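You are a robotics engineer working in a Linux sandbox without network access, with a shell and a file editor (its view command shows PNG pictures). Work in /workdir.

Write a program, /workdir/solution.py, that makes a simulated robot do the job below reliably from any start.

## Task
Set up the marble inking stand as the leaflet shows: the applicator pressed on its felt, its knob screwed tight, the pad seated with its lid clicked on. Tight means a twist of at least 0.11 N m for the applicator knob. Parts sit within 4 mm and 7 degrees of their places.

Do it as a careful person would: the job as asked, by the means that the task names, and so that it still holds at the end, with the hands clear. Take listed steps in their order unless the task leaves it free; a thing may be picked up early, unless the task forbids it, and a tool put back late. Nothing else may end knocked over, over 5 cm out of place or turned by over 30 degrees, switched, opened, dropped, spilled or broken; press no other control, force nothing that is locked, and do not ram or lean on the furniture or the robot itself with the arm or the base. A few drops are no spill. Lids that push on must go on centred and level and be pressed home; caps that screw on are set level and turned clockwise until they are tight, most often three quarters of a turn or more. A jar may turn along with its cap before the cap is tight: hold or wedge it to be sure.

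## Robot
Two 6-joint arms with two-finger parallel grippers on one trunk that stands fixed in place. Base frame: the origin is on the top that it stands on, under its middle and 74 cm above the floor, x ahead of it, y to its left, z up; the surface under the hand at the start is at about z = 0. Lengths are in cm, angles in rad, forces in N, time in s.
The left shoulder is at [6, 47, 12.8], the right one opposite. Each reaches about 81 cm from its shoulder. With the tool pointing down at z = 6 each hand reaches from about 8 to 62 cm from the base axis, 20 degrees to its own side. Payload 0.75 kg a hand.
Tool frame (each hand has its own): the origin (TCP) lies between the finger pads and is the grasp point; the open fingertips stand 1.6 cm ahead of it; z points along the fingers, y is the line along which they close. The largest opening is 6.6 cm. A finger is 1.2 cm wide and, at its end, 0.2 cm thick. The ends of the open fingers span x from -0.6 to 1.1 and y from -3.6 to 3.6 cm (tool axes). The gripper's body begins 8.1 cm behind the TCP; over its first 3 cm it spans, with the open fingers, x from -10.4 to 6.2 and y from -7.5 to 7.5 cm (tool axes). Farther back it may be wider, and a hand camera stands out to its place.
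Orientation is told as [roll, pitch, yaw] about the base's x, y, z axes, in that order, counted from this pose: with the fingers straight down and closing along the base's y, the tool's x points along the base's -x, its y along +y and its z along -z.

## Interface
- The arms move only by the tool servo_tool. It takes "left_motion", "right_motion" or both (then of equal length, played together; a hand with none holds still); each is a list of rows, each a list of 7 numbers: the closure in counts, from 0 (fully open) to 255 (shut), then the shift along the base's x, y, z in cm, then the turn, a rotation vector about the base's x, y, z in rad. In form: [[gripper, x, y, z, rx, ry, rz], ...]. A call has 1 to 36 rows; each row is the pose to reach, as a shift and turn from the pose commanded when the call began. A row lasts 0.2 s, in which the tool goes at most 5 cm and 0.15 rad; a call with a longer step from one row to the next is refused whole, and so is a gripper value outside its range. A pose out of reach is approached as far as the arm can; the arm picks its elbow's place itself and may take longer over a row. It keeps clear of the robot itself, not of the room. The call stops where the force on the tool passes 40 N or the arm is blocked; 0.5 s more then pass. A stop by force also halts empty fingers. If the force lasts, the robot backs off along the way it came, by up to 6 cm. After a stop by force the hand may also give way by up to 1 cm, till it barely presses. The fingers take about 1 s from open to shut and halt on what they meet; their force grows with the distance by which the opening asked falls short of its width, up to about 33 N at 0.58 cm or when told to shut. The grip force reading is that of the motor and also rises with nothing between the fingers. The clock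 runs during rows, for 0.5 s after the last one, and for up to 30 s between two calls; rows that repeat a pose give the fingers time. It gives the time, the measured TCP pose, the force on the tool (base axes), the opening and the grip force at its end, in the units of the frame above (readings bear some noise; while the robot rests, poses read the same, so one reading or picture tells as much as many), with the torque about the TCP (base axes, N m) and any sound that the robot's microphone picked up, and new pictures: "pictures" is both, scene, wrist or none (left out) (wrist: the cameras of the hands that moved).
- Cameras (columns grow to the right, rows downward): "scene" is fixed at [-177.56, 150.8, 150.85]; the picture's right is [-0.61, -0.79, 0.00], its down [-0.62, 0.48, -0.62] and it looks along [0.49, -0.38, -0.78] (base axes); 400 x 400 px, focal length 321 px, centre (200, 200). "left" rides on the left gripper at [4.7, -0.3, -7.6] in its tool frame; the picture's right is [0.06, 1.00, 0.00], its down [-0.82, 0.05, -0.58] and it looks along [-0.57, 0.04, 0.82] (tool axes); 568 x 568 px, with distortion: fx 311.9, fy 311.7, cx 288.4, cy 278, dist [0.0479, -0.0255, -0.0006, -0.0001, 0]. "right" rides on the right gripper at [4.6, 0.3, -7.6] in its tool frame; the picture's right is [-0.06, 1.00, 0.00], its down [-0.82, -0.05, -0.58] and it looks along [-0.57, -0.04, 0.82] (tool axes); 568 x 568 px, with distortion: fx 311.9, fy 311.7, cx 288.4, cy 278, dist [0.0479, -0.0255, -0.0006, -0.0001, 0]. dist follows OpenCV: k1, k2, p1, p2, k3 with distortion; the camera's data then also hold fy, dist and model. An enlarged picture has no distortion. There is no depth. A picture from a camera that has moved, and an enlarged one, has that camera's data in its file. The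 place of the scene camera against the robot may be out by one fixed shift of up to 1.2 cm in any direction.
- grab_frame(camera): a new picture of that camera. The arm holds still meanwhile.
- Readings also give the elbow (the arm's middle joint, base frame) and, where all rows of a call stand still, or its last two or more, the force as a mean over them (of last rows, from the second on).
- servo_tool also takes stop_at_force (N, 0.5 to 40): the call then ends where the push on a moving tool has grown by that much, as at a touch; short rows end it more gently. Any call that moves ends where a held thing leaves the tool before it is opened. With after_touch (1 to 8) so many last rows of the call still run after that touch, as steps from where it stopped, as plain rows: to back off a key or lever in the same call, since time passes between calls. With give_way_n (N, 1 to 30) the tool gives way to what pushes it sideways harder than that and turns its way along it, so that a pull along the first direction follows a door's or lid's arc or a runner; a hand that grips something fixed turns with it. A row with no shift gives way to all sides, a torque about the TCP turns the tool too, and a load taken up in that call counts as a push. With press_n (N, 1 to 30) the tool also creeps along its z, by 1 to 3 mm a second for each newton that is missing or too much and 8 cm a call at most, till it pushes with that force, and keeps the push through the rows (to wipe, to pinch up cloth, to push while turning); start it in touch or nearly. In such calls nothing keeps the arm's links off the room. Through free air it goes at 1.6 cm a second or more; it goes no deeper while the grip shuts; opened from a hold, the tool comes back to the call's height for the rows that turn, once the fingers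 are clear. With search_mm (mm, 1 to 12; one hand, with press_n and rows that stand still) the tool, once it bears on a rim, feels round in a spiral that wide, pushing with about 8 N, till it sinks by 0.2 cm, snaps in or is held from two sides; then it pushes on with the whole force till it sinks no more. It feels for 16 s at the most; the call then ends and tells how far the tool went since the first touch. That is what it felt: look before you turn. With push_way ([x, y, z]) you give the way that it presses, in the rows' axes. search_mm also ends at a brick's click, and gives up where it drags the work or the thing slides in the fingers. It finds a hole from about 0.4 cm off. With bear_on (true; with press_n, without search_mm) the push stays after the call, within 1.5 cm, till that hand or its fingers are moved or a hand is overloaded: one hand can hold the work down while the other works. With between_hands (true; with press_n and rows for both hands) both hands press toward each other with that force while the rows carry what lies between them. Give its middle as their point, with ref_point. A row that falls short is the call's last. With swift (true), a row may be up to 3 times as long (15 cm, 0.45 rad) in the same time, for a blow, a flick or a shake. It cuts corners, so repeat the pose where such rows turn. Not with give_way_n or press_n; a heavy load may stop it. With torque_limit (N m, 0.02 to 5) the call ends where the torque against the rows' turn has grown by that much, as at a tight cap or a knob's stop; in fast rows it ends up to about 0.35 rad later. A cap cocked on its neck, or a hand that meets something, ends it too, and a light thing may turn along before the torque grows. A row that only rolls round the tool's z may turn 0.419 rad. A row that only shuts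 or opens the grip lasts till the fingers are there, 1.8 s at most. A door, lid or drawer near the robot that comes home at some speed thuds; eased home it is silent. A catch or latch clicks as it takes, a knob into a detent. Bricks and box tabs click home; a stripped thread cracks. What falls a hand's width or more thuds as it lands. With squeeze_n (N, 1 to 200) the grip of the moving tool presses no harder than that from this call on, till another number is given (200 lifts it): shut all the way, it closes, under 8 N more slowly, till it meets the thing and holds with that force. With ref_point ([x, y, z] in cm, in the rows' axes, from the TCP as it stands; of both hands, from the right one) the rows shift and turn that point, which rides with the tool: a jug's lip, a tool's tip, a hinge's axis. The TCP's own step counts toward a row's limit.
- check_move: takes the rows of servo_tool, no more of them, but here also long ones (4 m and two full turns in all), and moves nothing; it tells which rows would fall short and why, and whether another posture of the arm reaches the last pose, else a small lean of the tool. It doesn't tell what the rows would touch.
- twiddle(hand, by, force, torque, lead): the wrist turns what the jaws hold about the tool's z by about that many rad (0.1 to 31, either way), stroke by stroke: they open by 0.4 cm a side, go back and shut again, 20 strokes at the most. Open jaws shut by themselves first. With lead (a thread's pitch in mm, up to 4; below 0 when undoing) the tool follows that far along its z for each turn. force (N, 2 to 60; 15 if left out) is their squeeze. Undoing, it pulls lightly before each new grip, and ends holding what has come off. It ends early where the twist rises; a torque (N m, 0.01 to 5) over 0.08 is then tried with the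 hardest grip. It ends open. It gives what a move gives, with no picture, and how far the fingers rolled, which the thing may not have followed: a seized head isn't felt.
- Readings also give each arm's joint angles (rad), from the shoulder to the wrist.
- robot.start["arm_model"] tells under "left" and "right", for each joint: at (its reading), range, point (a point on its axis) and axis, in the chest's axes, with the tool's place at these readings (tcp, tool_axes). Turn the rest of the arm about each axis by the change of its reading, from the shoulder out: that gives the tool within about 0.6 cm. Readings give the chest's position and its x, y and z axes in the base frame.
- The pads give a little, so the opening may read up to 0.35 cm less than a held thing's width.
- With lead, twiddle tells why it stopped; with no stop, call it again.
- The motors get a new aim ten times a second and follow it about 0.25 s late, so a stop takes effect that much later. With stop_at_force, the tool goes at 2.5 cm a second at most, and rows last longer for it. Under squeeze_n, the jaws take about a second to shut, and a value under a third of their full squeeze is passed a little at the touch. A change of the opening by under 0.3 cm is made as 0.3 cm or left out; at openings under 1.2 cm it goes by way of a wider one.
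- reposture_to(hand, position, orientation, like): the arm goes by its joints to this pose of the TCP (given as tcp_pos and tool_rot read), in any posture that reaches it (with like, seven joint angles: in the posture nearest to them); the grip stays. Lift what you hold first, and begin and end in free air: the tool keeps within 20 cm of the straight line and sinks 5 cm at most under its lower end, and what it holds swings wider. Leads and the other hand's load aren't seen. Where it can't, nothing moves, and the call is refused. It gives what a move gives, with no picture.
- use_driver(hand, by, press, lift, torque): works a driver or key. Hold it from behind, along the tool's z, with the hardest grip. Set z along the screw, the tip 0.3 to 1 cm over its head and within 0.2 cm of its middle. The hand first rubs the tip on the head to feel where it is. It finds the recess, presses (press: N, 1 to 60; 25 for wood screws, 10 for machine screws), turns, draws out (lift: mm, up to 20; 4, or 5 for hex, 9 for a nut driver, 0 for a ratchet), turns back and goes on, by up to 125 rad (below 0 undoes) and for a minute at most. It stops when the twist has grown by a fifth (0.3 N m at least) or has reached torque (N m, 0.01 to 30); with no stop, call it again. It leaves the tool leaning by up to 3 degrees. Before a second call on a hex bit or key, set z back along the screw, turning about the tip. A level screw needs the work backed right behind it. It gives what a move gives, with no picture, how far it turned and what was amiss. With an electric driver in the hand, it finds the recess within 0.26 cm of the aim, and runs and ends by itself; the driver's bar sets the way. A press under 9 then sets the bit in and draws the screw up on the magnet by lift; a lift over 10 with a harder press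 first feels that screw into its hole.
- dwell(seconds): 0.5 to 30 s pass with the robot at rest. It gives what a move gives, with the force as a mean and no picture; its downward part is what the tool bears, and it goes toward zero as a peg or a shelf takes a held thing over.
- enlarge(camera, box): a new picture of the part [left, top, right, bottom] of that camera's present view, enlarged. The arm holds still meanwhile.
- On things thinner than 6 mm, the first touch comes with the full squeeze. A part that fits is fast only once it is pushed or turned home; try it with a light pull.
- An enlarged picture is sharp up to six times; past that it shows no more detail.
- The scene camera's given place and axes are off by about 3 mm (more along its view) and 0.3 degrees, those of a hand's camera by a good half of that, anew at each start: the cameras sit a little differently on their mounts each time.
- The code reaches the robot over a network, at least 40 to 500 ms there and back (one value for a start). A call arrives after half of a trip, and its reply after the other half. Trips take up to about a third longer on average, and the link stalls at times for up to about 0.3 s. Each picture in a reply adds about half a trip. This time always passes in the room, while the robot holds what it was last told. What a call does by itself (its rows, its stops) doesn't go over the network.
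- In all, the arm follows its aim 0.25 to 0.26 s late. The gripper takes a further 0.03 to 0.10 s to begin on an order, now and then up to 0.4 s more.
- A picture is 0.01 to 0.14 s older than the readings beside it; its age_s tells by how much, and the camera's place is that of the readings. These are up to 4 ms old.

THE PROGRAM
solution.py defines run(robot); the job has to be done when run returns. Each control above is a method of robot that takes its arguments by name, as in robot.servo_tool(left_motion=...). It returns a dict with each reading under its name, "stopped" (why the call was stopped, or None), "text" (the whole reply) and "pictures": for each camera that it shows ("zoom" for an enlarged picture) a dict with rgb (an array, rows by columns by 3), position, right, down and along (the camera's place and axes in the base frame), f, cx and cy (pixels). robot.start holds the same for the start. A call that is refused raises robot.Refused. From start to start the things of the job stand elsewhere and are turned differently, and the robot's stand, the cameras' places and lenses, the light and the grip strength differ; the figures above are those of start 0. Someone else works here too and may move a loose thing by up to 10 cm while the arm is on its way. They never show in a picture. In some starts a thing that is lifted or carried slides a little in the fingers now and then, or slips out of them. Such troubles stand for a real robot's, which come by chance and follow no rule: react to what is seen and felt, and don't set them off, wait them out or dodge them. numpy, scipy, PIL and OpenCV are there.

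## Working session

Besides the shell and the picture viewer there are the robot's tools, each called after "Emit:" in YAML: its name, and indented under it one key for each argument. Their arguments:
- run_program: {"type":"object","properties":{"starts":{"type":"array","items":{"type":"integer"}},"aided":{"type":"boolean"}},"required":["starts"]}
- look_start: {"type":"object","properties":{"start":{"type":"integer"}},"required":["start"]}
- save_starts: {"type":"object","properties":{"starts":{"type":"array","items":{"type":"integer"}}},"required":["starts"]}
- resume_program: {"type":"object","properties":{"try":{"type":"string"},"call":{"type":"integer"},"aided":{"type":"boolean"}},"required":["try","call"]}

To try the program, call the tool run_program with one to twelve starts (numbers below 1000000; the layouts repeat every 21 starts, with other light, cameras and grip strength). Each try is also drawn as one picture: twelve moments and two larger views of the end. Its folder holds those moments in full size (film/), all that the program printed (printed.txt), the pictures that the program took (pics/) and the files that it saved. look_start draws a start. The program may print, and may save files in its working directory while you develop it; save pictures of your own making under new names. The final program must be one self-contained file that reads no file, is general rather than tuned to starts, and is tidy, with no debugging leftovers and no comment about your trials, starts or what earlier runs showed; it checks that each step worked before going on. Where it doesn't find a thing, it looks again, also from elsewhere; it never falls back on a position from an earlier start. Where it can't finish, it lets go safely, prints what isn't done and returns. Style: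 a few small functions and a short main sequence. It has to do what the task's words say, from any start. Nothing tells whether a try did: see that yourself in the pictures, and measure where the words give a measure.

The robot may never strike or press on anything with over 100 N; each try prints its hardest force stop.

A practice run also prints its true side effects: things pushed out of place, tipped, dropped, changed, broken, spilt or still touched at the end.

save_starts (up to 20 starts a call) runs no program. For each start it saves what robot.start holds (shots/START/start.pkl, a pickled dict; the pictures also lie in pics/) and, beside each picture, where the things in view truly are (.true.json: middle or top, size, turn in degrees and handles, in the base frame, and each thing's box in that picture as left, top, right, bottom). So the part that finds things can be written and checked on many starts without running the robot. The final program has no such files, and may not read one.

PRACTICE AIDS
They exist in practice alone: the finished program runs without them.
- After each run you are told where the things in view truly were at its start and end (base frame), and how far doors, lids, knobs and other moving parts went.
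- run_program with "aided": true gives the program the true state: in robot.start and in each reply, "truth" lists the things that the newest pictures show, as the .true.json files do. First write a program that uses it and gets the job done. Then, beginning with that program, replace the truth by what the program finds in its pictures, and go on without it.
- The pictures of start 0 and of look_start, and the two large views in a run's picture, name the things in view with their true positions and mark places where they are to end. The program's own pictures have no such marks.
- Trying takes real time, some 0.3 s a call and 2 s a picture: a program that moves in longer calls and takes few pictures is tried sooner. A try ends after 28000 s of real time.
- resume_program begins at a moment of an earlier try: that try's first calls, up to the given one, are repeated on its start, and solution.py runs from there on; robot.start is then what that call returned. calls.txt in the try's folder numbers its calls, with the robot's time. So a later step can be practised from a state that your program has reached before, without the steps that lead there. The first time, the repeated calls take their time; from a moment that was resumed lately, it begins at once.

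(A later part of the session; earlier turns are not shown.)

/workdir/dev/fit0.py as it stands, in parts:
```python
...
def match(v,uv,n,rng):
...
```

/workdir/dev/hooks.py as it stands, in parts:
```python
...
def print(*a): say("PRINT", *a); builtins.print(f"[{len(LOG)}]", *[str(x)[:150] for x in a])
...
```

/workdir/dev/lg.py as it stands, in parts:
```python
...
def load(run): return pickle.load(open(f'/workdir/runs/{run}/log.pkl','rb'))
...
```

```bash
cd /workdir; cat src/50_find.py; cat dev/hooks.py; cat dev/bondlib.py; cat dev/bond4.py; cat dev/build.py
```

```text
# ---------------------------------------------------------------- finding things

SURVEY_VIEWS, SURVEY_HEIGHT = [(27, 25), (10, 25)], 32


class Bench:
    """The two hands, where each thing was last seen, and the parts that sit on the stand (in its frame)."""

    def __init__(self, robot):
        self.hands = [Hand(robot, LEFT), Hand(robot, RIGHT)]
        self.known, self.seated, self.view = {}, {}, None
        self.troubles, self.random = 0, np.random.default_rng(0)

    def on_stand(self, stand):
        return [(shape, stand @ pose) for shape, pose in self.seated.items() if shape is not FELT]

    def rank(self, options, merit):
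        """The options, best first; after trouble near-best ones get a turn too, so that a retry differs."""
        return sorted(options, key=lambda option: -merit(option) - 0.3 * min(self.troubles, 3) * self.random.random())


def survey(bench):
    """Look over the whole table with both hands and note roughly where the loose things lie."""
    pictures = []
    for hand in bench.hands:
        for x, y in SURVEY_VIEWS + min(bench.troubles, 1) * bench.random.uniform(-4, 3, (2, 2)):
            hand.travel(shift(x, y * hand.side, SURVEY_HEIGHT) @ turn(y=0.2) @ DOWN)
            if hand.table is None:
                hand.calibrate()
            pictures.append(hand.look())
        hand.travel(hand.rest)
    grid = level_grid((12, 0, 1.7), (28, 52))
    allowed = (np.hypot(grid[..., 0], grid[..., 1]) > 8) & (np.hypot(grid[..., 0] - 6, abs(grid[..., 1]) - 47) > 10.5)
    for shape in (STAND, LID, PAD, BLOCK, FELT, KNOB):
        if shape not in bench.seated:
            score, flat = max((spot(picture, shape, grid, allowed) for picture in pictures), key=lambda found: found[0])
            bench.known[shape] = shift(z=-1.5) @ flat
            allowed &= (abs(place(np.linalg.inv(flat), grid)[..., :2]) > np.array(shape.size[:2]) / 2 + 1.2).any(axis=-1)


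def reach_ahead(tool):
    """How far the hand comes toward the foot of the leaflet, which leans away from the robot."""
    return (place(tool, HAND_BODY[:, :3]) @ [1, 0, -0.4] + HAND_BODY[:, 3]).max()


def comfort(hand, *tools):
    """How well tool poses suit the arm: room to spare first, then a hand that stays near and little wrist roll."""
    room = min(clearance(hand.side, tool) for tool in tools)
    ahead = max(reach_ahead(tool) for tool in tools)
    return 2 * min(room, 2) - 0.5 * max(0, ahead - 28) - 0.1 * abs(joints_for(hand.side, tools[0])[5])


def suitability(bench, hand, tool):
    """Comfort at a working pose and on the way in, less a penalty for crowding the stand and the parts on it."""
    way = [tool, tool @ shift(z=-3.5), tool @ shift(z=-7)]
    gaps = [gap_to(shape, pose, near) - 0.7 for shape, pose in bench.on_stand(hand.stand) for near in way]
    return comfort(hand, *way) + 5 * min(0, gap_to(STAND, hand.stand, tool), *gaps)


def middle(shape, pose):
    return place(pose, [0, 0, KNOB_MIDDLE if shape is KNOB else 0])


def doubt(shape, cm):
    """The spread of a pose that is known to about so many cm."""
    return np.array([1, 1, 1, 0.2, 0.2, 1e-3 if shape is KNOB else 0.15]) * cm


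def look_over(bench, hand, point, headings, height):
    views = [shift(*point[:2], 1) @ turn(z=angle) @ turn(roll, pitch) @ DOWN @ shift(1.5, 0, -height)
             for angle, pitch, roll in product(headings, (0, 0.3, -0.3), (0, 0.3, -0.3))]
    hand.travel(bench.rank(views, lambda view: comfort(hand, view) - 3 * lean(view @ DOWN))[0])
    return hand.look()


def study_stand(bench, hand):
    """Find the stand from right above it, as this hand reads it."""
    pose = bench.known[STAND]
    for _ in range(3):
        picture = bench.view = look_over(bench, hand, pose[:3, 3], heading(pose) + np.array([0.5, -0.5]) * math.pi, 14)
        found = best_fit(find(picture, STAND, pose[:3, 3], 12)).pose
        guesses = [guess for guess in (pose, found, found @ HALF_TURN) if guess[:3, 0] @ pose[:3, 0] > 0 or not bench.seated]
        seen = best_fit(fit(picture, STAND, guess, (0.5, 0.5, 0.5, 0.05, 0.05, 0.05), bench.on_stand(guess))
                        for guess in guesses)
        if seen.support < 0.7:
            break
        pose = hand.stand = bench.known[STAND] = seen.pose
        if np.linalg.norm(between(picture.tool, pose)[:2, 3] - [-1.5, 0]) < 3:
            return
    raise Lost("the stand is not to be seen")


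def track_stand(bench, hand, picture, cm=0.3, also_behind=()):
    """Renew the stand's pose from a picture that shows part of it."""
    behind = bench.on_stand(hand.stand) + list(also_behind)
    spread = np.array([1, 1, 1, 0.04, 0.04, 0.06]) * cm
    seen = best_fit([refit(picture, STAND, hand.stand, spread, behind), fit(picture, STAND, hand.stand, spread / 4, behind)])
    if seen.support < 0.6:
        raise Trouble("the stand is not where it was")
    hand.stand = bench.known[STAND] = seen.pose


def over_stand(hand, shape, pose):
    return (abs(middle(shape, between(hand.stand, pose))[:2]) < np.array(STAND.size[:2]) / 2 - 1).all()


def plausible(hand, picture, shape, seen):
    """Whether a fitted part has its own looks and does not sink into the stand or the table."""
    pose = seen.pose
    if shape is FELT and seen.support < 0.8:    # any white strip gives three of its sides
        return False
    if shape is KNOB and abs(pose[2, 2]) > 0.8 and not right_end_up(picture, pose):
        return False
    floor = POCKET_FLOOR - 0.7 if over_stand(hand, shape, pose) and shape.tone != WOOD else -3
    return place(between(hand.stand, pose), shape.points)[:, 2].min() > floor and fills(picture, shape, pose)


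def locate(bench, hand, shape):
    """Find a part from right above it: where it was last seen, round about there, or else on the stand."""
    pose, elsewhere = bench.known[shape], [hand.stand]
    pockets = place(hand.stand, [[SMALL_POCKET, 0, 0], [LARGE_POCKET, 0, 0]])
    for _ in range(5):
        point, seen = middle(shape, pose), Fit(pose)
        headings = np.arange(8) * math.pi / 4 if shape is KNOB else heading(pose) + np.array([0, math.pi])
        picture = look_over(bench, hand, point, headings, 12)
        for reach, avoid in ((4, ()), (13, pockets), (13, ())):
            if seen.support < 0.75:
                fits = find(picture, shape, point, reach, avoid)
                seen = best_fit([seen] + [found for found in fits if plausible(hand, picture, shape, found)])
        if seen.support > 0.55:
            pose = bench.known[shape] = seen.pose
            if seen.shown > 0.85 and np.linalg.norm((middle(shape, pose) - point)[:2]) < 2.5:
                return pose
        elif elsewhere:
            pose = elsewhere.pop()
        else:
            break
    raise Lost(f"the {shape.name} is not to be found")


# ---------------------------------------------------------------- DEV HOOKS
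import pickle, traceback, builtins, time
np.set_printoptions(precision=2, suppress=True, linewidth=200)
LOG, EVENTS, OUT, T0, WATCHDOG = [], [], open("out.txt", "w"), time.time(), 1500
def say(*a): builtins.print(f"[{len(LOG)}]", *a, file=OUT, flush=True)
def print(*a): say("PRINT", *a); builtins.print(f"[{len(LOG)}]", *[str(x)[:150] for x in a])
class Spy:
    def __init__(s, robot): s.robot, s.start, s.Refused, s.n = robot, robot.start, robot.Refused, 0; s.last_truth = []; s.t = s.slow = 0
    def __getattr__(s, name):
        def call(**kw):
            if time.time() - T0 > WATCHDOG: raise KeyboardInterrupt("watchdog")
            t = time.time(); r = getattr(s.robot, name)(**kw); s.n += 1; wall = time.time() - t
            if wall > 15 and wall > 10 * (r.get("t", 0) - s.t): say("  SLOW", name, round(wall)); s.slow += 1
            s.t = r.get("t", s.t)
            if s.slow >= 3: raise KeyboardInterrupt("slow simulator")
            if "out of reach" in r.get("text", ""): say("  REACH", r["text"][r["text"].index("out of reach"):][50:150].split("\n")[0])
            if r.get('pictures') and 'truth' in r: s.last_truth = r['truth']
            LOG.append({"wall": wall, "call": name, "n": s.n, "args": kw, **{k: v for k, v in r.items() if k != "pictures"}})
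            if r.get('heard') or r.get('stopped'): say("  HEARD", r.get('heard'), "STOP", r.get('stopped'))
            return r
        return call
def _truth(hand, shape):
    for t in hand.robot.last_truth:
        if shape.name == t["name"].split()[-1]: return t
def _rel(hand, shape):
    t, s = _truth(hand, shape), _truth(hand, STAND)
    if not t or not s: return None
    p = (turn(z=-math.radians(s['yaw']))[:3, :3] @ (np.array(t['centre']) - [*s['centre'][:2], 0]))
    p[2] -= t['size'][2] / 2
    return np.r_[(p - HANDLING[shape].seat[:3, 3]) * 10, (t['yaw'] - s['yaw'] + 90) % 180 - 90, t['tilt']]
MM = np.array([10, 10, 10, 57.3, 57.3, 57.3])
def f1(a): return None if a is None else np.round(a, 1)
_look = Hand.look
def _spy_look(self):
    p = _look(self); p.n = self.robot.n
    LOG[-1].update(pic=dict(jpg=cv2.imencode('.jpg', p.rgb, [cv2.IMWRITE_JPEG_QUALITY, 97, cv2.IMWRITE_JPEG_SAMPLING_FACTOR, cv2.IMWRITE_JPEG_SAMPLING_FACTOR_444])[1], lens=p.lens, tool=p.tool, camera=p.camera, table=p.table, width=self.width), fits=[], side=self.name,
                   by=traceback.extract_stack(limit=3)[1].name, load=self.load and self.load.name, held=self.held)
    p.entry = LOG[-1]; self.last_picture = p
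    return p
Hand.look = _spy_look
def _log_fit(fn, label):
    def wrapped(picture, shape, guess, spread, *a, **k):
        r = f = fn(picture, shape, guess, spread, *a, **k)
        if label == "find": f = best_fit(r)
        by = traceback.extract_stack(limit=2)[0].name
        if hasattr(picture, "entry") and shape.name != "fingers" and by not in ("refit", "find", "<listcomp>"):
            picture.entry["fits"].append((shape.name, guess, spread, f.pose, f.support, f.shown, by, [(s.name, p) for s, p in a[0]] if a and label != 'find' else []))
            if by == "seize": say("   take", shape.name, "moved", f1(as_step(between(guess, f.pose)) * MM), f"su {f.support:.2f}/{f.shown:.2f}", "at", f1(between(picture.tool, f.pose)[:3, 3] * 10))
            if by == "locate": say("  locate", shape.name, spread, f1(middle(shape, f.pose)), "lean", round(math.degrees(lean(f.pose))), f"su {f.support:.2f}/{f.shown:.2f}", [(t['centre'], t['tilt']) for t in picture.entry.get('truth', []) if t['name'].split()[-1] == shape.name])
        return r
    return wrapped
fit, refit, find = _log_fit(fit, 'fit'), _log_fit(refit, 'refit'), _log_fit(find, 'find')
def _last(hand, name):
    return max((f for f in hand.last_picture.entry['fits'] if f[0] == name), key=lambda f: f[4] * f[5], default=None)
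def _wrap(name):
    def deco(after):
        fn = globals()[name]
        def wrapped(*a, **k):
            r = None
            try:
                r = fn(*a, **k); return r
            finally:
                try: after(r, *a, **k)
                except Exception as e: say("hook", name, repr(e))
        globals()[name] = wrapped
    return deco
@_wrap('miss_of')
def _(r, bench, hand, goal, cm=0):
    s = _last(hand, 'stand'); shape = hand.load; by = traceback.extract_stack(limit=3)[0].name
    est = as_step(between(hand.stand @ HANDLING[shape].seat, hand.last_picture.tool @ hand.held)) * MM
    tr = _rel(hand, shape)
    EVENTS.append(dict(kind=by, n=len(LOG), shape=shape.name, est=est, truth=tr, tool=between(hand.stand, hand.last_picture.tool), support=s[4]))
    say("  ", by, f1(None if r is None else r * MM), f"st {s[4]:.2f}/{s[5]:.2f}", "est", f1(est[:3]), "true", f1(tr), "Fz", hand.push)
@_wrap('check_hold')
def _(r, hand, cm):
    s = _last(hand, hand.load.name); d = as_step(between(s[1], s[3])) * MM
    if cm > 0.25 or abs(d[:3]).max() > 1 or abs(d[3:]).max() > 2 or s[4] < 0.7: say("   hold", hand.load.name, f1(d), f"su {s[4]:.2f}/{s[5]:.2f}", "w", hand.width, "tips", f1(between(hand.held, FINGERTIP)[:3, 3] * 10))
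@_wrap('study_stand')
def _(r, bench, hand):
    s = _last(hand, 'stand'); say("stand", hand.name, hand.stand is not None and f1(as_step(hand.stand)), s and f"{s[4]:.2f}/{s[5]:.2f}")
@_wrap('seat_taken')
def _(r, bench, hand, picture, shape):
    s = max((f for f in picture.entry['fits'] if f[0] == shape.name), key=lambda f: f[4])
    est = as_step(between(hand.stand @ HANDLING[shape].seat, s[3])) * MM
    tr = _rel(hand, shape)
    EVENTS.append(dict(kind='inspect', n=len(LOG), shape=shape.name, est=est, truth=tr, tool=between(hand.stand, picture.tool), support=s[4]))
    say("INSPECT", shape.name, r is not None, f1(est[:3]), "tilt", round(math.degrees(lean(between(hand.stand, s[3]))), 1), f"su {s[4]:.2f}/{s[5]:.2f}", "true", f1(tr))
@_wrap('press')
def _(r, bench, hand, shape):
    say("  press", shape.name, hand.reading[hand.name + "_wrist_force"], hand.sounds)
@_wrap('seize')
def _(r, bench, hand, shape, *a):
    say("  seize", shape.name, hand.name, "lean", round(math.degrees(lean(hand.pose @ DOWN))), "w", hand.width, "Fz", hand.push, hand.load and f1(between(hand.held, FINGERTIP)[:3, 3] * 10))
@_wrap('locate')
def _(r, bench, hand, shape):
    t = _truth(hand, shape)
    say("  LOCATED", shape.name, r is not None and (f1(middle(shape, r)), round(math.degrees(lean(r)))), t and (t['centre'], t['tilt']))
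@_wrap('steady_twist')
def _(r, hand): say("   twist", round(r, 3), "q7", round(joints_for(hand.side, hand.pose)[5], 2))
@_wrap('survey')
def _(r, bench): say("survey", {s.name: f1(p[:2, 3]).tolist() for s, p in bench.known.items()})
_follow = Hand.follow
def _spy_follow(self, poses, **options):
    room = min(clearance(self.side, p) for p in poses)
    if room < 0.3: say("   ROOM", round(room, 1), traceback.extract_stack(limit=4)[0].name, traceback.extract_stack(limit=4)[1].name)
    _follow(self, poses, **options)
    if 'torque_limit' in options: say("   stroke", len(poses), "Mz", round(self.twist, 2), "Fz", self.push, "w", self.width, "at", f1(between(self.stand @ HANDLING[KNOB].seat, self.pose)[:3, 3] * 10))
Hand.follow = _spy_follow
_run = run
def run(robot):
    t0 = time.time()
    try:
        _run(Spy(robot))
    except BaseException:
        say(traceback.format_exc()); builtins.print(traceback.format_exc().strip().split("\n")[-1][:200])
    finally:
        say("real time", round(time.time() - t0), "cpu", round(time.process_time()), "robot", LOG and next((e["t"] for e in LOG[::-1] if "t" in e), 0))
        pickle.dump(LOG, open("log.pkl", "wb")); pickle.dump(EVENTS, open("events.pkl", "wb"))
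def tools(robot, H="left"):
    class T: pass
    T.g = 255
    def go(dz=0, n=4, pics="none", dx=0, dy=0, **k):
        T.r = robot.servo_tool(**{H + "_motion": [[T.g, dx * min(1, (i + 1) / 3), dy * min(1, (i + 1) / 3), dz * min(1, (i + 1) / 3), 0, 0, 0] for i in range(n)]}, pictures=pics, **k)
        if T.r.get("heard"): print("heard", T.r["heard"])
        return T.r
    def fz(): return T.r[H + "_wrist_force"][2]
    def tr(): return {t['name'].split()[-1]: t['centre'] for t in T.r['truth']}
    def test(tag):
        f = T.r[H + "_wrist_force"], T.r.get(H + "_mean force"), bool(T.r["stopped"])
        while fz() > 3: go(0.4)
        seen = []
        for _ in range(14):
            go(0.2, pics="both"); t = tr(); seen.append((t['block'][2], t.get('felt', [0, 0, None])[2]))
            if t['block'][2] >= 3.35: break
        print(tag, f[0], f[2] * "STOP", seen[-2:], t['block'][:2], t.get('felt', [0, 0])[:2])
        for _ in range(16):
            if fz() < 4: go(-0.2)
    def steps(F):
        for _ in range(20):
            if fz() < F: go(-0.15)
        go(n=8)
    T.steps = steps
    go()
    return T, go, fz, tr, test
def centred_lift(T, go, fz, tr, H="left"):
    go(pics="both"); b0 = tr()["block"]; f0 = tr().get("felt"); F = T.r[H + "_wrist_force"]; out = []
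    while fz() > 4: go(0.25)
    go(pics="both")
    for k in range(22):
        b = tr().get("block", b0)
        if b[2] > 3.75 and out or b[2] > 4.4: break
        go(0.2 if b[2] < 3.9 else 0.6, pics="both", dx=0.7 * (b0[0] - b[0]), dy=0.7 * (b0[1] - b[1]))
        t = tr()
        if "felt" in t and "block" in t: out.append(f'{t["block"][2]}/{t["felt"][2]}')
    print("from", F, b0, f0, "lift", " ".join(dict.fromkeys(out)))
def bond_test(bench, hand, shape):
    seat = HANDLING[KNOB].seat
    first = free_roll(hand)[0] + 0.5
    hand.travel(shift(z=SWOOP) @ rolled(hand, hand.stand @ seat @ top_grasp(), first), 0)
    track_stand(bench, hand, hand.look(), 0.8)
    def truth():
        return {t["name"].split()[-1]: t["centre"] for cam in (hand.name, "scene") for t in hand.robot.grab_frame(camera=cam)["truth"]}
    b = b0 = truth()["block"]
    regrip(hand, seat, first)
    seen = []
    for k in range(30):
        hand.move(shift(0.7 * (b0[0] - b[0]), 0.7 * (b0[1] - b[1]), 0.2 if b[2] < 3.9 else 0.6) @ hand.aim)
        tr = truth(); b = tr.get("block", b)
        if "felt" in tr and b[2] > 3.25: seen.append(f'{b[2]}/{tr["felt"][2]}')
        say(b, tr.get("felt"))
        if b[2] > 4.8: break
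    hand.move(hand.aim @ shift(x=-4))
    print("BOND", " ".join(list(dict.fromkeys(seen))[:4]), "| end", truth().get("felt", [0, 0, None])[2])
    raise KeyboardInterrupt("done")
STEPS = STEPS[:4] + [(KNOB, bond_test, "test")]
"""build.py [final | dev | inject SALT part[:rows]... | path/to/experiment.py]"""
import sys, glob
mode = sys.argv[1] if len(sys.argv) > 1 else 'dev'
text = ''.join(open(f).read() for f in sorted(glob.glob('/workdir/src/*.py')))
if mode.endswith('.py'): text += '\n\n' + open(mode).read()
if mode != 'final': text += open('/workdir/dev/hooks.py').read()
if mode == 'inject':
    tops = {a.split(':')[0]: int((a + ':70').split(':')[1]) for a in sys.argv[3:]}
    text += f'\nSALT, TOPS = {sys.argv[2]}, {tops}\n' + open('/workdir/dev/inject.py').read()
if mode == 'fault': text += f'\nFAULTS = {sys.argv[2:]}\n' + open('/workdir/dev/inject2.py').read()
compile(text, 'solution.py', 'exec')
open('/workdir/solution.py', 'w').write(text)
```

```bash
cd /workdir; cat dev/feltlog.py dev/slow.py dev/summ.py; ls runs | tail -40; python3 dev/slow.py 065
```

```text
import pickle,sys,numpy as np
def rel(t,s):
    y=np.radians(s['yaw']); R=np.array([[np.cos(y),np.sin(y)],[-np.sin(y),np.cos(y)]])
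    p=10*(R@(np.array(t['centre'][:2])-s['centre'][:2])+[4.7,0])
    return '(%.0f,%.0f,%.1f %d t%d)'%(*p,t['centre'][2],(t['yaw']-s['yaw']+90)%360-90,t['tilt'])
k,a,b=sys.argv[1],int(sys.argv[2]),int(sys.argv[3])
L=pickle.load(open(f'/workdir/runs/{k}/log.pkl','rb')); last=None; s=None
for e in L[a-1:b]:
    if 'press_n' in e['args']: print(e['n'],'PRESS',e['args']['press_n'])
    if e['call']!='grab_frame': continue
    tr={t['name'].split()[-1]:t for t in e.get('truth',[])}
    s=tr.get('stand',s)
    if s is None: continue
    line=' '.join(n[0]+rel(tr[n],s) for n in ('felt','block') if n in tr)
    if line!=last and 'felt' in tr: print(e['n'],e.get('by'),e.get('load'),line)
    last=line
import pickle,sys,numpy as np
for k in sys.argv[1:]:
    L=pickle.load(open(f'/workdir/runs/{k}/log.pkl','rb')); t=0; rows=[]
    for e in L:
        if e['call']=='servo_tool': rows.append((e['n'],e['wall']/max(e['t']-t,0.5)))
        t=e.get('t',t)
    r=np.array(rows)
    print(k,'median %.2f'%np.median(r[:,1]),' '.join(f'{int(n)}:{v:.1f}' for n,v in r[-26:]))
"""summ.py RUNPREFIX: one line per run"""
import sys,glob,re
for d in sorted(glob.glob(f'/workdir/runs/{sys.argv[1]}*')):
    L=open(d+'/out.txt').read().split('\n'); n=0; out=[]; tw=[]; fz=0; sus=[]
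    for l in L:
        if ' line_up ' in l: n+=1
        if ' insert ' in l: out.append(f'{n}'); n=0
        if 'INSPECT' in l:
            if n: out.append(f'{n}'); n=0
            out.append(l.split()[2][0]+('' if 'True' in l else '!')+re.search(r'su (\S+)/',l)[1][1:])
        if ' twist ' in l: tw.append(l.split()[2])
        if ' stroke ' in l: fz=max(fz,abs(float(re.search(r'Fz (\S+)',l)[1])))
        if '  seize ' in l and 'lean' in l: sus.append(l.split()[2][0]+l.split()[3][0].upper()+l.split()[5]+('' if float(l.split()[9])<6 else f'(F{l.split()[9]})'))
    print(d.split('/')[-1],' '.join(out),'|',' '.join(sus),'| tw',tw[-2:],'strokes',sum(' stroke ' in l for l in L),'Fz',fz,'room',min([float(l.split()[2]) for l in L if 'ROOM' in l],default=''),'REACH'*any('REACH' in l for l in L),[l for l in L if 'real time' in l][0].split('] ')[1])
052_start423
052_start426
053_start413
053_start417
053_start421
053_start423
054_start423
055_start423
056_start117
057_start117
058_start423
059_start411
059_start413
059_start416
059_start417
059_start421
059_start422
059_start423
059_start426
060_start426
061_start423
062_start423
063_start423
064_start423
065_start423
065_start424
065_start425
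065_start427
065_start428
065_start429
065_start430
065_start431
065_start433
065_start435
065_start436
065_start439
066_start429
067_start429
068_start429
069_start431Traceback (most recent call last):
  File "/workdir/dev/slow.py", line 3, in <module>
    L=pickle.load(open(f'/workdir/runs/{k}/log.pkl','rb')); t=0; rows=[]
                  ~~~~^^^^^^^^^^^^^^^^^^^^^^^^^^^^^^^^^^^
FileNotFoundError: [Errno 2] No such file or directory: '/workdir/runs/065/log.pkl'
```

```bash
cd /workdir; for d in runs/065_start*; do echo "$(basename $d) $(grep 'INSPECT felt' $d/out.txt | tail -1 | sed 's/.*true//') | $(grep ' insert ' $d/out.txt | head -1 | sed 's/.*true//') | $(grep 'press block' $d/out.txt | cut -c18-) | $(grep 'INSPECT block' $d/out.txt | sed 's/.*true//' | tr '\n' ' ') | $(grep ' twist ' $d/out.txt | awk '{printf "%s ",$3}')"; done; grep -h BOND runs/065*/out.txt | cut -c1-100
```

```text
065_start423  [-0.  -0.7  0.   0.   0. ] |  [-0.  -0.7  0.5  0.   2. ] Fz 14.5 | ck [0.2, 2.1, 12.6]  |  [ 0.8 -0.1 -0.5  0.   0. ]  [-0.  -0.7 -0.5 -2.   0. ]  | -0.001 0.011 0.176 0.206 
065_start424  [ 0.2 -0.8  0.   0.   0. ] |  [-0.1 -1.7 -0.5  0.   1. ] Fz 7.2 | ck [0.4, -0.4, 14.3]  |  [-0.1 -1.7 -0.5  0.   0. ]  [ 0.2 -0.8 -0.5 -2.   0. ]  | -0.104 -0.008 0.038 0.204 
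065_start425  [-0.5  0.2 -0.   0.   0. ] |  [-1.1 -1.1  0.5  0.   1. ] Fz 10.2 | ck [2.2, -2.9, 11.4]  |  [-0.2 -0.7 -0.5  0.   0. ]  [-0.5  0.2 -0.5 -2.   0. ]  | -0.089 0.016 0.036 0.202 
065_start427  [-0.1 -1.4  0.   0.   0. ] |  [-0.4 -0.5  0.5  0.   3. ] Fz 11.3 | ck [0.6, -1.3, 13.3]  |  [-0.8  0.5  0.5  0.   2. ]  [ 0.5 -0.1 -0.5 -2.   0. ]  | -0.034 -0.022 0.138 0.166 0.164 0.196 
065_start428  [-0.5  0.5  0.  -1.   0. ] |  [-0.5  0.5  0.5  0.   2. ] Fz 9.0 | k [-0.3, 3.0, 14.3]  |  [-1.5  0.3 -0.5  0.   0. ]  [ 0.7 -0.2 -0.5 -3.   0. ]  | -0.053 0.001 0.089 0.187 0.195 0.197 0.41 
065_start429  [ 0.9  0.3  0.  -1.   0. ] |  [-0.5  0.2  0.5  0.   2. ] Fz 12.2 | ck [0.4, 2.7, 10.9]  |  [-0.5  0.2 -0.5  0.   0. ]  [ 0.1  0.2 -0.5 -1.   0. ]  | -0.017 0.017 0.089 0.16 0.161 0.19 0.202 0.212 0.195 0.445 
065_start430  [-0.2 -0.3  0.   0.   0. ] |  [ 0.2  1.9 -0.5  0.   1. ] Fz 7.2 | ck [0.1, 2.7, 12.0]  |  [-1.   0.3 -0.5  1.   0. ]  [-1.   0.3 -0.5 -2.   0. ]  | -0.017 0.009 0.197 
065_start431  [-1.3  0.9  0.   0.   0. ] |  [-1.2 -0.5 -0.5  0.   1. ] Fz 14.5 | ck [-0.1, -0.7, 12.5]  |  [ 0.1  1.  -0.5  0.   0. ]  | 
065_start433  [-1.  -0.6  0.   0.   0. ] |  [-1.  -0.6  0.5  0.   2. ] Fz 11.0 | ck [0.0, -0.5, 11.1]  |  [-1.  -0.6 -0.5  0.   0. ]  [-1.  -0.6 -0.5 -2.   0. ]  | -0.044 0.016 0.124 0.194 
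065_start435  [-0.2 -0.9  0.   1.   0. ] |  [-0.2 -0.9  0.5  0.   2. ] Fz 6.9 | ck [0.3, 0.2, 11.1]  |  [-0.3  0.1 -0.5  0.   0. ]  [ 0.7  0.2 -0.5 -2.   0. ]  | -0.038 0.005 0.173 0.189 0.228 
065_start436  [-0.4 -0.4  0.   0.   0. ] |  [-0.4 -0.4 -0.5  0.   1. ] Fz 2.3 | ck [0.3, -4.0, 10.9]  |  [-1.1 -1.1 -0.5  0.   0. ]  [ 0.2  0.4 -0.5 -2.   0. ]  | -0.032 0.01 0.224 
065_start439  [-0. -1.  0.  0.  0.] |  [-0.  -1.   0.5  1.   3. ] Fz 17.7 | ck [-0.8, 0.6, 13.3]  |  [ 0.9 -0.5 -0.5  0.   0. ]  | -0.089 steady_twist(hand) 
[293] PRINT BOND  | end None
[258] PRINT BOND 3.3/1.6 3.4/1.7 3.7/2.0 4.0/2.3 | end 3.1
[288] PRINT BOND  | end None
[330] PRINT BOND 3.3/1.7 3.5/1.9 3.7/2.0 3.9/2.2 | end 4.4
[258] PRINT BOND 3.3/1.7 3.4/1.7 3.6/2.0 3.8/2.1 | end 4.0
[249] PRINT BOND  | end None
[267] PRINT BOND 3.4/1.8 3.6/2.0 3.9/2.3 4.2/2.5 | end 3.8
[256] PRINT BOND 3.3/1.6 3.5/1.9 3.7/2.1 4.0/2.3 | end 3.2
[278] PRINT BOND 3.3/1.7 3.6/1.9 3.8/2.1 4.1/2.4 | end 3.6
```

```bash
cd /workdir; ls runs/065_start429 runs/043_start117 | head -40; grep -ril "N m" runs/065_start429/*.txt runs/043_start117/*.txt; awk -F'[][]' '$2>=185 && $2<=260' runs/065_start429/out.txt | cut -c1-165 | head -40
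```

```text
runs/043_start117:
calls.txt
events.pkl
film
film.png
log.pkl
out.txt
pics
printed.txt
solution.py

runs/065_start429:
calls.txt
events.pkl
film
film.png
log.pkl
out.txt
pics
printed.txt
solution.py
runs/065_start429/out.txt
[187]    stroke 24 Mz 0.05 Fz 3.5 w 2.66 at [ 0.6  0.3 39.3]
[193]    stroke 24 Mz 0.06 Fz 2.2 w 2.62 at [-0.2  1.1 37.7]
[198]    stroke 24 Mz 0.07 Fz 4.0 w 2.62 at [-0.5  1.9 37.5]
[204]    stroke 24 Mz 0.03 Fz 5.1 w 2.62 at [ 0.1  0.1 38.3]
[209]    stroke 24 Mz 0.05 Fz 6.8 w 2.62 at [-0.   0.3 37.1]
[215]    stroke 24 Mz 0.07 Fz 2.8 w 2.62 at [-0.2  1.  35.9]
[221]    stroke 24 Mz 0.07 Fz 3.5 w 2.66 at [ 0.5  1.2 35.5]
[226]    stroke 24 Mz 0.05 Fz 4.0 w 2.62 at [ 0.4 -0.3 35.5]
[231]   HEARD None STOP stopped in row 20 (left hand): the torque grew by the amount asked; the commanded pose is now the measured one
[231]    stroke 24 Mz -0.09 Fz 0.5 w 2.66 at [-0.8  0.6 35.2]
[235]    twist -0.017 q7 -0.22
[240]    twist 0.017 q7 -0.18
[245]    twist 0.089 q7 -0.15
[250]    twist 0.16 q7 -0.12
[255]    twist 0.161 q7 -0.08
[260]    twist 0.19 q7 -0.04
```

```bash
cd /workdir; cat > /tmp/tw.py <<'E'
import pickle,sys,numpy as np
k,a,b=sys.argv[1],int(sys.argv[2]),int(sys.argv[3])
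L=pickle.load(open(f'/workdir/runs/{k}/log.pkl','rb'))
for e in L[a-1:b]:
    if e['call']!='servo_tool': continue
    h='left' if 'left_motion' in e['args'] else 'right'
    m=e['args'][h+'_motion']
    if len(m)>1 or any(m[-1][1:]) or e['n']%5==0:
        print(e['n'],round(e['t'],1),len(m),np.round(m[-1],2).tolist(),e[h+'_tcp_pos'],e[h+'_tool_rot'][2],e[h+'_wrist_force'],e[h+'_moment'],e[h+'_gripper_width'],'w%.1f'%e['wall'])
E
python3 /tmp/tw.py 065_start429 231 284; cat runs/065_start429/printed.txt | tail -5
```

```text
231 638.1 24 [255.0, -0.0, -0.0, -0.13, -0.16, -0.1, 2.98] [14.37, 5.77, 7.03] -1.208 [-0.2, 0.3, 0.5] [-0.05, -0.01, -0.09] 2.66 w4.4
235 642.1 1 [255.0, 0.0, -0.0, 0.0, -0.0, -0.0, 0.0] [14.38, 5.76, 7.04] -1.2 [-0.8, -0.4, -0.2] [-0.05, 0.0, 0.02] 2.66 w0.6
236 643.0 1 [255.0, 0.0, 0.0, -0.0, 0.0, 0.0, -0.04] [14.44, 5.76, 7.03] -1.232 [0.3, -1.9, 0.7] [0.14, 0.03, 0.06] 2.66 w0.6
240 647.0 1 [255.0, 0.0, -0.0, -0.0, -0.0, -0.0, -0.0] [14.44, 5.77, 7.03] -1.234 [-0.4, -2.1, 2.0] [0.11, 0.03, 0.02] 2.66 w0.6
241 648.0 1 [255.0, 0.0, -0.0, 0.0, 0.0, 0.0, -0.04] [14.45, 5.77, 7.03] -1.256 [-0.8, -0.2, 1.5] [0.01, -0.04, 0.13] 2.66 w0.6
245 651.9 1 [255.0, 0.0, -0.0, 0.0, -0.0, -0.0, -0.0] [14.42, 5.77, 7.03] -1.267 [-1.0, -1.2, 1.6] [0.09, 0.05, 0.08] 2.66 w0.6
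246 652.9 1 [255.0, 0.0, 0.0, -0.0, 0.0, 0.0, -0.04] [14.41, 5.77, 7.03] -1.292 [0.6, -0.8, 1.9] [0.12, 0.01, 0.15] 2.66 w0.6
250 656.9 1 [255.0, 0.0, 0.0, -0.0, -0.0, -0.0, -0.0] [14.41, 5.78, 7.03] -1.293 [0.1, -1.2, 1.5] [0.1, 0.0, 0.2] 2.66 w0.5
251 657.8 1 [255.0, 0.0, -0.0, 0.0, 0.0, 0.0, -0.04] [14.41, 5.78, 7.02] -1.334 [0.3, -1.7, 2.5] [0.18, -0.02, 0.18] 2.66 w0.6
255 661.8 1 [255.0, 0.0, -0.0, 0.0, -0.0, -0.0, -0.0] [14.42, 5.78, 7.02] -1.335 [-0.3, -2.4, 1.6] [0.14, -0.03, 0.17] 2.66 w0.5
256 662.8 1 [255.0, 0.0, 0.0, -0.0, 0.0, 0.0, -0.04] [14.43, 5.79, 7.03] -1.37 [-1.0, 2.0, -1.3] [-0.23, -0.08, 0.17] 2.66 w0.6
260 666.7 1 [255.0, 0.0, 0.0, -0.0, -0.0, -0.0, -0.0] [14.43, 5.8, 7.04] -1.372 [-0.5, 1.5, 0.2] [-0.13, -0.08, 0.18] 2.66 w0.5
261 667.7 1 [255.0, 0.0, -0.0, 0.0, 0.0, 0.0, -0.04] [14.44, 5.8, 7.04] -1.412 [-0.4, -3.2, 1.3] [0.19, 0.01, 0.21] 2.66 w0.5
265 671.6 1 [255.0, 0.0, -0.0, 0.0, -0.0, -0.0, 0.0] [14.45, 5.8, 7.02] -1.412 [-0.8, -2.2, 2.4] [0.17, -0.02, 0.2] 2.66 w0.6
266 672.6 1 [255.0, 0.0, 0.0, -0.0, 0.0, 0.0, -0.04] [14.47, 5.8, 7.05] -1.45 [-1.1, 2.2, -3.7] [-0.26, -0.07, 0.19] 2.66 w0.5
270 676.6 1 [255.0, -0.0, 0.0, 0.0, 0.0, 0.0, 0.0] [14.46, 5.82, 7.08] -1.452 [-1.0, 2.8, -1.9] [-0.16, -0.09, 0.18] 2.66 w0.5
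271 677.7 1 [255.0, 0.0, -0.0, 0.0, 0.0, 0.0, -0.04] [14.45, 5.82, 7.09] -1.489 [-0.5, 3.1, -1.8] [-0.09, 0.0, 0.23] 2.66 w0.7
275 681.6 1 [255.0, 0.0, -0.0, 0.0, -0.0, -0.0, -0.0] [14.47, 5.8, 7.1] -1.492 [-0.7, 2.5, -1.7] [-0.02, -0.04, 0.18] 2.66 w0.5
276 682.6 1 [255.0, 0.0, 0.0, -0.0, 0.0, 0.0, -0.04] [14.48, 5.8, 7.1] -1.501 [-0.4, -1.4, 0.4] [0.1, 0.01, 0.48] 2.66 w0.5
280 686.5 1 [255.0, 0.0, 0.0, -0.0, -0.0, -0.0, 0.0] [14.49, 5.81, 7.1] -1.503 [-1.2, -1.2, -0.5] [0.1, 0.01, 0.42] 2.66 w0.6
281 688.1 3 [94.0, 0.0, -0.0, 0.0, 0.0, -0.0, 0.0] [14.49, 5.81, 7.1] -1.553 [1.0, -0.8, -0.6] [0.03, 0.01, 0.03] 4.16 w0.6
282 690.7 9 [94.0, -0.33, -0.28, 6.99, 0.0, 0.0, 0.0] [14.17, 5.53, 13.09] -1.555 [0.0, -0.1, -3.8] [-0.12, -0.04, -0.01] 4.16 w0.8
283 692.5 3 [0.0, -0.0, 0.0, -0.0, 0.0, 0.0, 0.0] [14.15, 5.48, 13.23] -1.555 [1.0, -0.8, -3.2] [-0.12, -0.06, -0.02] 6.56 w0.5
[56] knob: the knob has moved
KeyboardInterrupt: slow simulator
```

```bash
cd /workdir; python3 /tmp/tw.py 065_start431 110 132 | cut -c1-150; cat runs/069_start431/printed.txt | tail -3; tail -30 runs/069_start431/solution.py | head -5; ls /tmp/*.py | tr '\n' ' '; grep -n "^def run" -A14 runs/069_start431/solution.py | tail -18
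```

```text
111 244.0 12 [255.0, 0.76, 0.52, -2.91, -0.02, 0.02, 0.01] [15.38, -2.12, 6.7] 0.669 [1.0, -2.6, 0.8] [0.19, -0.03, -0.02] 3.5 w1.5
113 247.4 13 [255.0, -0.14, 0.02, -1.22, -0.01, 0.0, -0.0] [15.21, -2.15, 5.79] 0.665 [0.9, -2.2, 1.8] [0.14, 0.06, 0.02] 3.5 w1.5
115 248.9 4 [255.0, -0.03, 0.01, -0.85, -0.0, -0.0, -0.0] [15.19, -2.17, 5.03] 0.665 [1.4, -1.1, 4.0] [0.19, 0.16, 0.02] 3.5 w0.9
117 250.5 4 [255.0, 0.0, -0.0, -0.15, -0.0, 0.0, -0.0] [15.24, -2.17, 4.94] 0.665 [0.0, -0.9, 8.0] [0.24, 0.03, 0.03] 3.5 w1.0
118 251.9 4 [255.0, -0.0, 0.0, -0.15, -0.0, 0.0, 0.0] [15.24, -2.17, 4.94] 0.665 [0.9, -0.7, 9.6] [0.24, 0.02, 0.04] 3.5 w0.8
119 253.3 4 [255.0, 0.0, -0.0, -0.15, -0.0, -0.0, 0.0] [15.23, -2.18, 4.92] 0.665 [-0.1, -0.6, 12.9] [0.34, 0.12, 0.03] 3.5 w0.8
120 254.7 4 [255.0, 0.0, 0.0, 0.0, 0.0, -0.0, -0.0] [15.23, -2.19, 4.92] 0.665 [-0.1, -0.7, 12.5] [0.29, 0.08, 0.04] 3.5 w0.7
121 255.6 2 [255.0, 0.0, 0.0, 0.25, 0.0, -0.0, -0.0] [15.23, -2.19, 4.9] 0.665 [0.9, -4.4, 8.9] [0.2, 0.05, 0.02] 3.5 w0.7
122 256.6 2 [255.0, -0.0, 0.0, 0.25, -0.0, 0.0, -0.0] [15.23, -2.19, 4.9] 0.665 [0.1, -2.7, 6.0] [0.02, 0.03, 0.02] 3.5 w0.6
123 257.6 2 [255.0, -0.0, 0.0, 0.25, -0.0, 0.0, -0.0] [15.22, -2.09, 4.91] 0.665 [-0.6, 4.3, -0.9] [-0.19, 0.0, -0.05] 3.5 w0.8
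124 258.9 3 [62.0, 0.0, -0.0, -0.0, 0.0, 0.0, -0.0] [15.18, -1.93, 4.91] 0.665 [-0.1, 6.4, -0.2] [-0.14, -0.01, -0.03] 5.0 w11.8
125 261.1 8 [62.0, -0.3, -0.45, 6.98, 0.0, 0.0, -0.0] [14.89, -2.33, 10.31] 0.667 [-0.2, -2.3, -2.6] [-0.09, -0.08, -0.04] 5.0 w25.3
126 262.5 3 [0.0, 0.0, -0.0, 0.0, 0.0, 0.0, 0.0] [14.82, -2.39, 10.5] 0.667 [0.3, 0.6, -3.7] [-0.11, -0.12, 0.0] 6.61 w16.2
wall 1.1
from [-0.4, 2.3, 0.7] [15.1, -2.5, 3.2] None lift 4.3/1.6
end [15.2, -2.3, 1.6] 16
            go(0.2, pics="both"); t = tr(); seen.append((t['block'][2], t.get('felt', [0, 0, None])[2]))
            if t['block'][2] >= 3.35: break
        print(tag, f[0], f[2] * "STOP", seen[-2:], t['block'][:2], t.get('felt', [0, 0])[:2])
        for _ in range(16):
            if fz() < 4: go(-0.2)
/tmp/a.py /tmp/a1.py /tmp/a2.py /tmp/a3.py /tmp/b.py /tmp/b1.py /tmp/b2.py /tmp/b3.py /tmp/b4.py /tmp/b5.py /tmp/b6.py /tmp/b7.py /tmp/b8.py /tmp/b9.py /tmp/c.py /tmp/c1.py /tmp/c2.py /tmp/c3.py /tmp/c4.py /tmp/d.py /tmp/e.py /tmp/e1.py /tmp/e2.py /tmp/e3.py /tmp/exp.py /tmp/f.py /tmp/felt_drop.py /tmp/g.py /tmp/h.py /tmp/i.py /tmp/j.py /tmp/k.py /tmp/k2.py /tmp/k3.py /tmp/k4.py /tmp/k5.py /tmp/k6.py /tmp/lib.py /tmp/mk.py /tmp/old.py /tmp/p0.py /tmp/p1.py /tmp/p2.py /tmp/p3.py /tmp/p4.py /tmp/p5.py /tmp/p6.py /tmp/p7.py /tmp/p8.py /tmp/raw.py /tmp/s1.py /tmp/s2.py /tmp/spot.py /tmp/sq.py /tmp/t1.py /tmp/t2.py /tmp/t3.py /tmp/t4.py /tmp/tw.py /tmp/v1.py /tmp/v2.py /tmp/vA.py /tmp/vB.py /tmp/vS.py /tmp/x1.py /tmp/x2.py /tmp/x3.py 39:def run(robot):
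40-    H = min(("left", "right"), key=lambda h: robot.start[h + "_gripper_width"])
41-    T, go, fz, tr, test = tools(robot, H)
42-    t = time.time(); go(n=6); print("wall", round(time.time() - t, 1))
43-    centred_lift(T, go, fz, tr, H)
44-    go(dx=2, dy=3, pics="both"); print("end", tr().get("felt"), round(time.time() - t))
```

```bash
cd /workdir; python3 - <<'E'
import re,glob,numpy as np
for d in sorted(glob.glob('runs/065_*')+glob.glob('runs/059_*')):
    rows=[]
    for l in open(d+'/out.txt'):
        m=re.match(r'\[\d+\] \[(.*?)\] \[(.*?)\]$',l.strip())
        if m:
            b,f=[np.array(eval(x)) for x in m.groups()]; rows.append((f-b)*10)
    if rows: r=np.array(rows); print(d[5:],len(r),r.mean(0).round(1),r.std(0).round(1))
E
for s in 424 427 428 436; do python3 dev/feltlog.py 065_start$s 60 260 | tail -12 | cut -c1-70 | tr '\n' ';'; echo; done
```

```text
065_start424 8 [  0.    0.8 -16.6] [0.  0.4 0.5]
065_start427 10 [  1.3  -0.5 -16.5] [0.5 0.5 0.5]
065_start428 11 [  0.4  -0.3 -16.2] [0.5 0.4 0.4]
065_start429 1 [  2.  -1. -19.] [0. 0. 0.]
065_start433 6 [  0.3  -1.  -16.2] [0.5 0.  0.4]
065_start435 8 [  0.4   0.3 -16.6] [0.5 0.4 0.5]
065_start436 9 [ -0.1   0.9 -16.7] [0.3 0.3 0.5]
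223 inspect None f(1,0,1.6 -2 t0) b(0,-1,3.2 178 t0);233 None None f(0,-1,1.6 -1 t1) b(0,-1,3.2 179 t1);236 None None f(0,-1,1.6 -1 t1) b(-0,-2,3.2 179 t1);239 None None f(0,-1,1.6 -1 t1) b(-0,-2,3.2 180 t1);240 None None f(0,-1,1.6 -1 t1) b(-0,-2,3.3 180 t1);242 None None f(-1,-0,1.7 0 t1) b(-1,-1,3.4 180 t1);245 None None f(1,-2,2.0 -1 t1) b(0,-3,3.7 179 t1);248 None None f(1,-1,2.3 -1 t1) b(1,-2,3.9 179 t1);249 None None f(1,-1,2.3 -1 t1) b(1,-2,4.0 179 t1);251 None None f(1,-0,2.8 -1 t1) b(1,-1,4.4 179 t1);254 None None f(1,-0,3.4 -1 t1) b(1,-0,5.1 179 t1);257 None None f(-37,-8,3.1 -1 t0) b(-38,-9,4.7 179 t0);
63 miss_of knob f(-0,-1,1.6 0 t0);78 seize None f(-0,-1,1.6 0 t0) b(77,196,1.5 -42 t0);83 seize None f(-0,-1,1.6 0 t0);109 look_over None f(-0,-1,1.6 0 t0) b(77,196,1.5 -42 t0);121 look_over None f(-0,-1,1.6 0 t0);125 look_over None f(-0,-1,1.6 0 t0) b(45,132,1.5 -39 t0);134 seize None f(-0,-1,1.6 0 t0) b(45,132,1.5 -39 t0);145 miss_of block f(-0,-1,1.6 0 t0) b(-2,3,5.3 0 t3);149 miss_of block f(-0,-1,1.6 0 t0) b(-0,-1,3.9 0 t3);169 look_over None f(1,-0,1.7 0 t2) b(-1,0,3.3 0 t2);184 check_hold knob f(1,-0,1.6 0 t0) b(-1,0,3.2 0 t0);194 miss_of knob f(1,-0,1.5 0 t0) b(-1,0,3.2 0 t0);
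233 None None f(1,-0,1.7 -2 t1) b(-1,1,3.4 -2 t1);236 None None f(0,1,2.0 -2 t1) b(-1,1,3.6 -2 t1);239 None None f(1,-0,2.1 -2 t1) b(1,-0,3.8 -2 t1);242 None None f(0,1,2.2 -2 t1) b(0,1,3.8 -2 t1);245 None None f(1,-0,2.4 -2 t1) b(1,-0,4.0 -2 t1);248 None None f(2,0,2.7 -2 t1) b(1,-0,4.4 -2 t1);249 None None f(2,0,2.8 -2 t1) b(1,-0,4.4 -2 t1);251 None None f(0,1,3.0 -2 t2) b(0,1,4.7 -2 t2);252 None None f(0,1,3.1 -2 t2) b(0,1,4.7 -2 t2);254 None None f(2,0,3.5 -2 t2) b(1,-0,5.2 -2 t2);255 None None f(2,0,3.6 -2 t2) b(1,-0,5.2 -2 t2);257 None None f(18,34,4.0 -2 t1) b(17,34,5.6 -2 t1);
122 miss_of block f(-0,-0,1.6 0 t0) b(8,6,4.8 180 t4);124 miss_of block f(-0,-0,1.6 0 t0) b(1,-0,3.8 180 t0);126 miss_of block f(-0,-0,1.6 0 t0) b(-0,1,3.7 180 t0);128 miss_of block f(-0,-0,1.6 0 t0) b(-0,-0,4.1 180 t1);130 miss_of block f(-0,-0,1.6 0 t0) b(-1,0,4.0 180 t1);132 miss_of block f(-0,-0,1.5 0 t0) b(-0,-0,3.2 180 t1);141 inspect None f(-0,-0,1.6 0 t0) b(-1,-1,3.2 180 t0);151 seize None f(-0,-0,1.6 0 t0) b(-1,-1,3.2 180 t0);250 None None f(0,2,1.5 -2 t0) b(0,0,3.2 178 t0);253 None None f(-0,1,1.6 -2 t0) b(-1,0,3.2 178 t0);256 None None f(-0,1,1.7 -2 t0) b(-1,0,3.3 178 t0);259 None None f(-0,1,1.9 -2 t0) b(-1,0,3.6 178 t0);
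```

```bash
cd /workdir; grep -n "press block" runs/065_start436/out.txt runs/065_start424/out.txt; python3 /tmp/tw.py 065_start436 130 141 | cut -c1-150; sed -n 128,140p runs/065_start436/calls.txt | cut -c1-80; python3 - <<'E'
import pickle
L=pickle.load(open('/workdir/runs/065_start436/log.pkl','rb'))
print([ (t['name'],t['centre'],t['yaw']) for t in L[131]['truth']])
E
```

```text
runs/065_start436/out.txt:56:[135]   press block [0.3, -4.0, 10.9] 
runs/065_start424/out.txt:38:[104]   press block [0.4, -0.4, 14.3] 
131 294.3 4 [255.0, -0.02, -0.04, -0.85, -0.0, 0.0, 0.0] [18.15, -4.86, 4.15] 0.751 [0.5, -0.9, 2.3] [0.17, 0.03, 0.02] 3.48 w1.0
133 295.9 4 [255.0, 0.0, 0.0, -0.15, -0.0, -0.0, 0.0] [18.15, -4.86, 4.13] 0.751 [1.9, -3.6, 10.4] [0.36, 0.25, 0.01] 3.48 w0.9
134 297.3 4 [255.0, -0.0, 0.0, -0.15, 0.0, 0.0, 0.0] [18.15, -4.86, 4.13] 0.751 [0.9, -4.5, 12.8] [0.37, 0.24, 0.04] 3.48 w0.9
135 298.8 4 [255.0, 0.0, 0.0, -0.0, 0.0, 0.0, -0.0] [18.15, -4.86, 4.13] 0.751 [0.3, -4.0, 10.9] [0.45, 0.21, 0.06] 3.48 w1.1
136 299.7 2 [255.0, 0.0, -0.0, 0.25, -0.0, -0.0, 0.0] [18.15, -4.86, 4.13] 0.751 [0.5, 0.8, 7.6] [0.14, 0.13, 0.01] 3.48 w0.6
137 300.7 2 [255.0, -0.0, 0.0, 0.25, -0.0, 0.0, 0.0] [18.15, -4.86, 4.13] 0.751 [-0.6, 6.6, 3.4] [-0.14, 0.04, 0.01] 3.48 w0.7
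138 302.1 3 [63.0, 0.0, 0.0, -0.0, 0.0, -0.0, -0.0] [18.09, -4.84, 4.06] 0.747 [-0.6, 2.3, 0.9] [0.0, -0.03, 0.01] 4.98 w0.5
139 304.3 8 [63.0, -0.48, -0.31, 6.98, -0.0, 0.0, -0.0] [17.66, -4.84, 9.26] 0.749 [0.0, -0.5, -3.6] [-0.14, -0.07, -0.03] 4.98 w0.7
140 305.9 3 [0.0, 0.0, 0.0, 0.0, -0.0, -0.0, -0.0] [17.53, -4.94, 9.49] 0.745 [0.0, -0.8, -2.1] [-0.19, 0.01, 0.01] 6.57 w0.6
128 289.4 s grab_frame
129 292.7 s servo_tool
130 292.8 s grab_frame
131 294.3 s servo_tool
132 294.4 s grab_frame
133 295.9 s servo_tool
134 297.3 s servo_tool
135 298.8 s servo_tool
136 299.7 s servo_tool
137 300.7 s servo_tool
138 302.1 s servo_tool
139 304.3 s servo_tool
140 305.9 s servo_tool
[('marble inking stand', [22.3, -1.0, 1.1], 42.0), ('white blending felt', [18.8, -4.2, 1.5], 42.0), ('applicator block', [18.8, -4.2, 3.2], -138.0), ('small solvent pad', [2.4, -28.2, 1.2], -9.0), ('applicator knob', [24.8, 1.4, 3.3], -104.0), ('solvent pad lid', [27.0, -19.0, 1.5], 28.0), ('solvent pad board', [18.4, -23.9, 0.4], -96.0), ('inking leaflet', [48.4, -4.6, 13.3], -79.0), ('applicator parts board', [10.5, 25.9, 0.8], -96.0), ('tile frame', [38.7, -1.0, -30.1], -90.0)]
```

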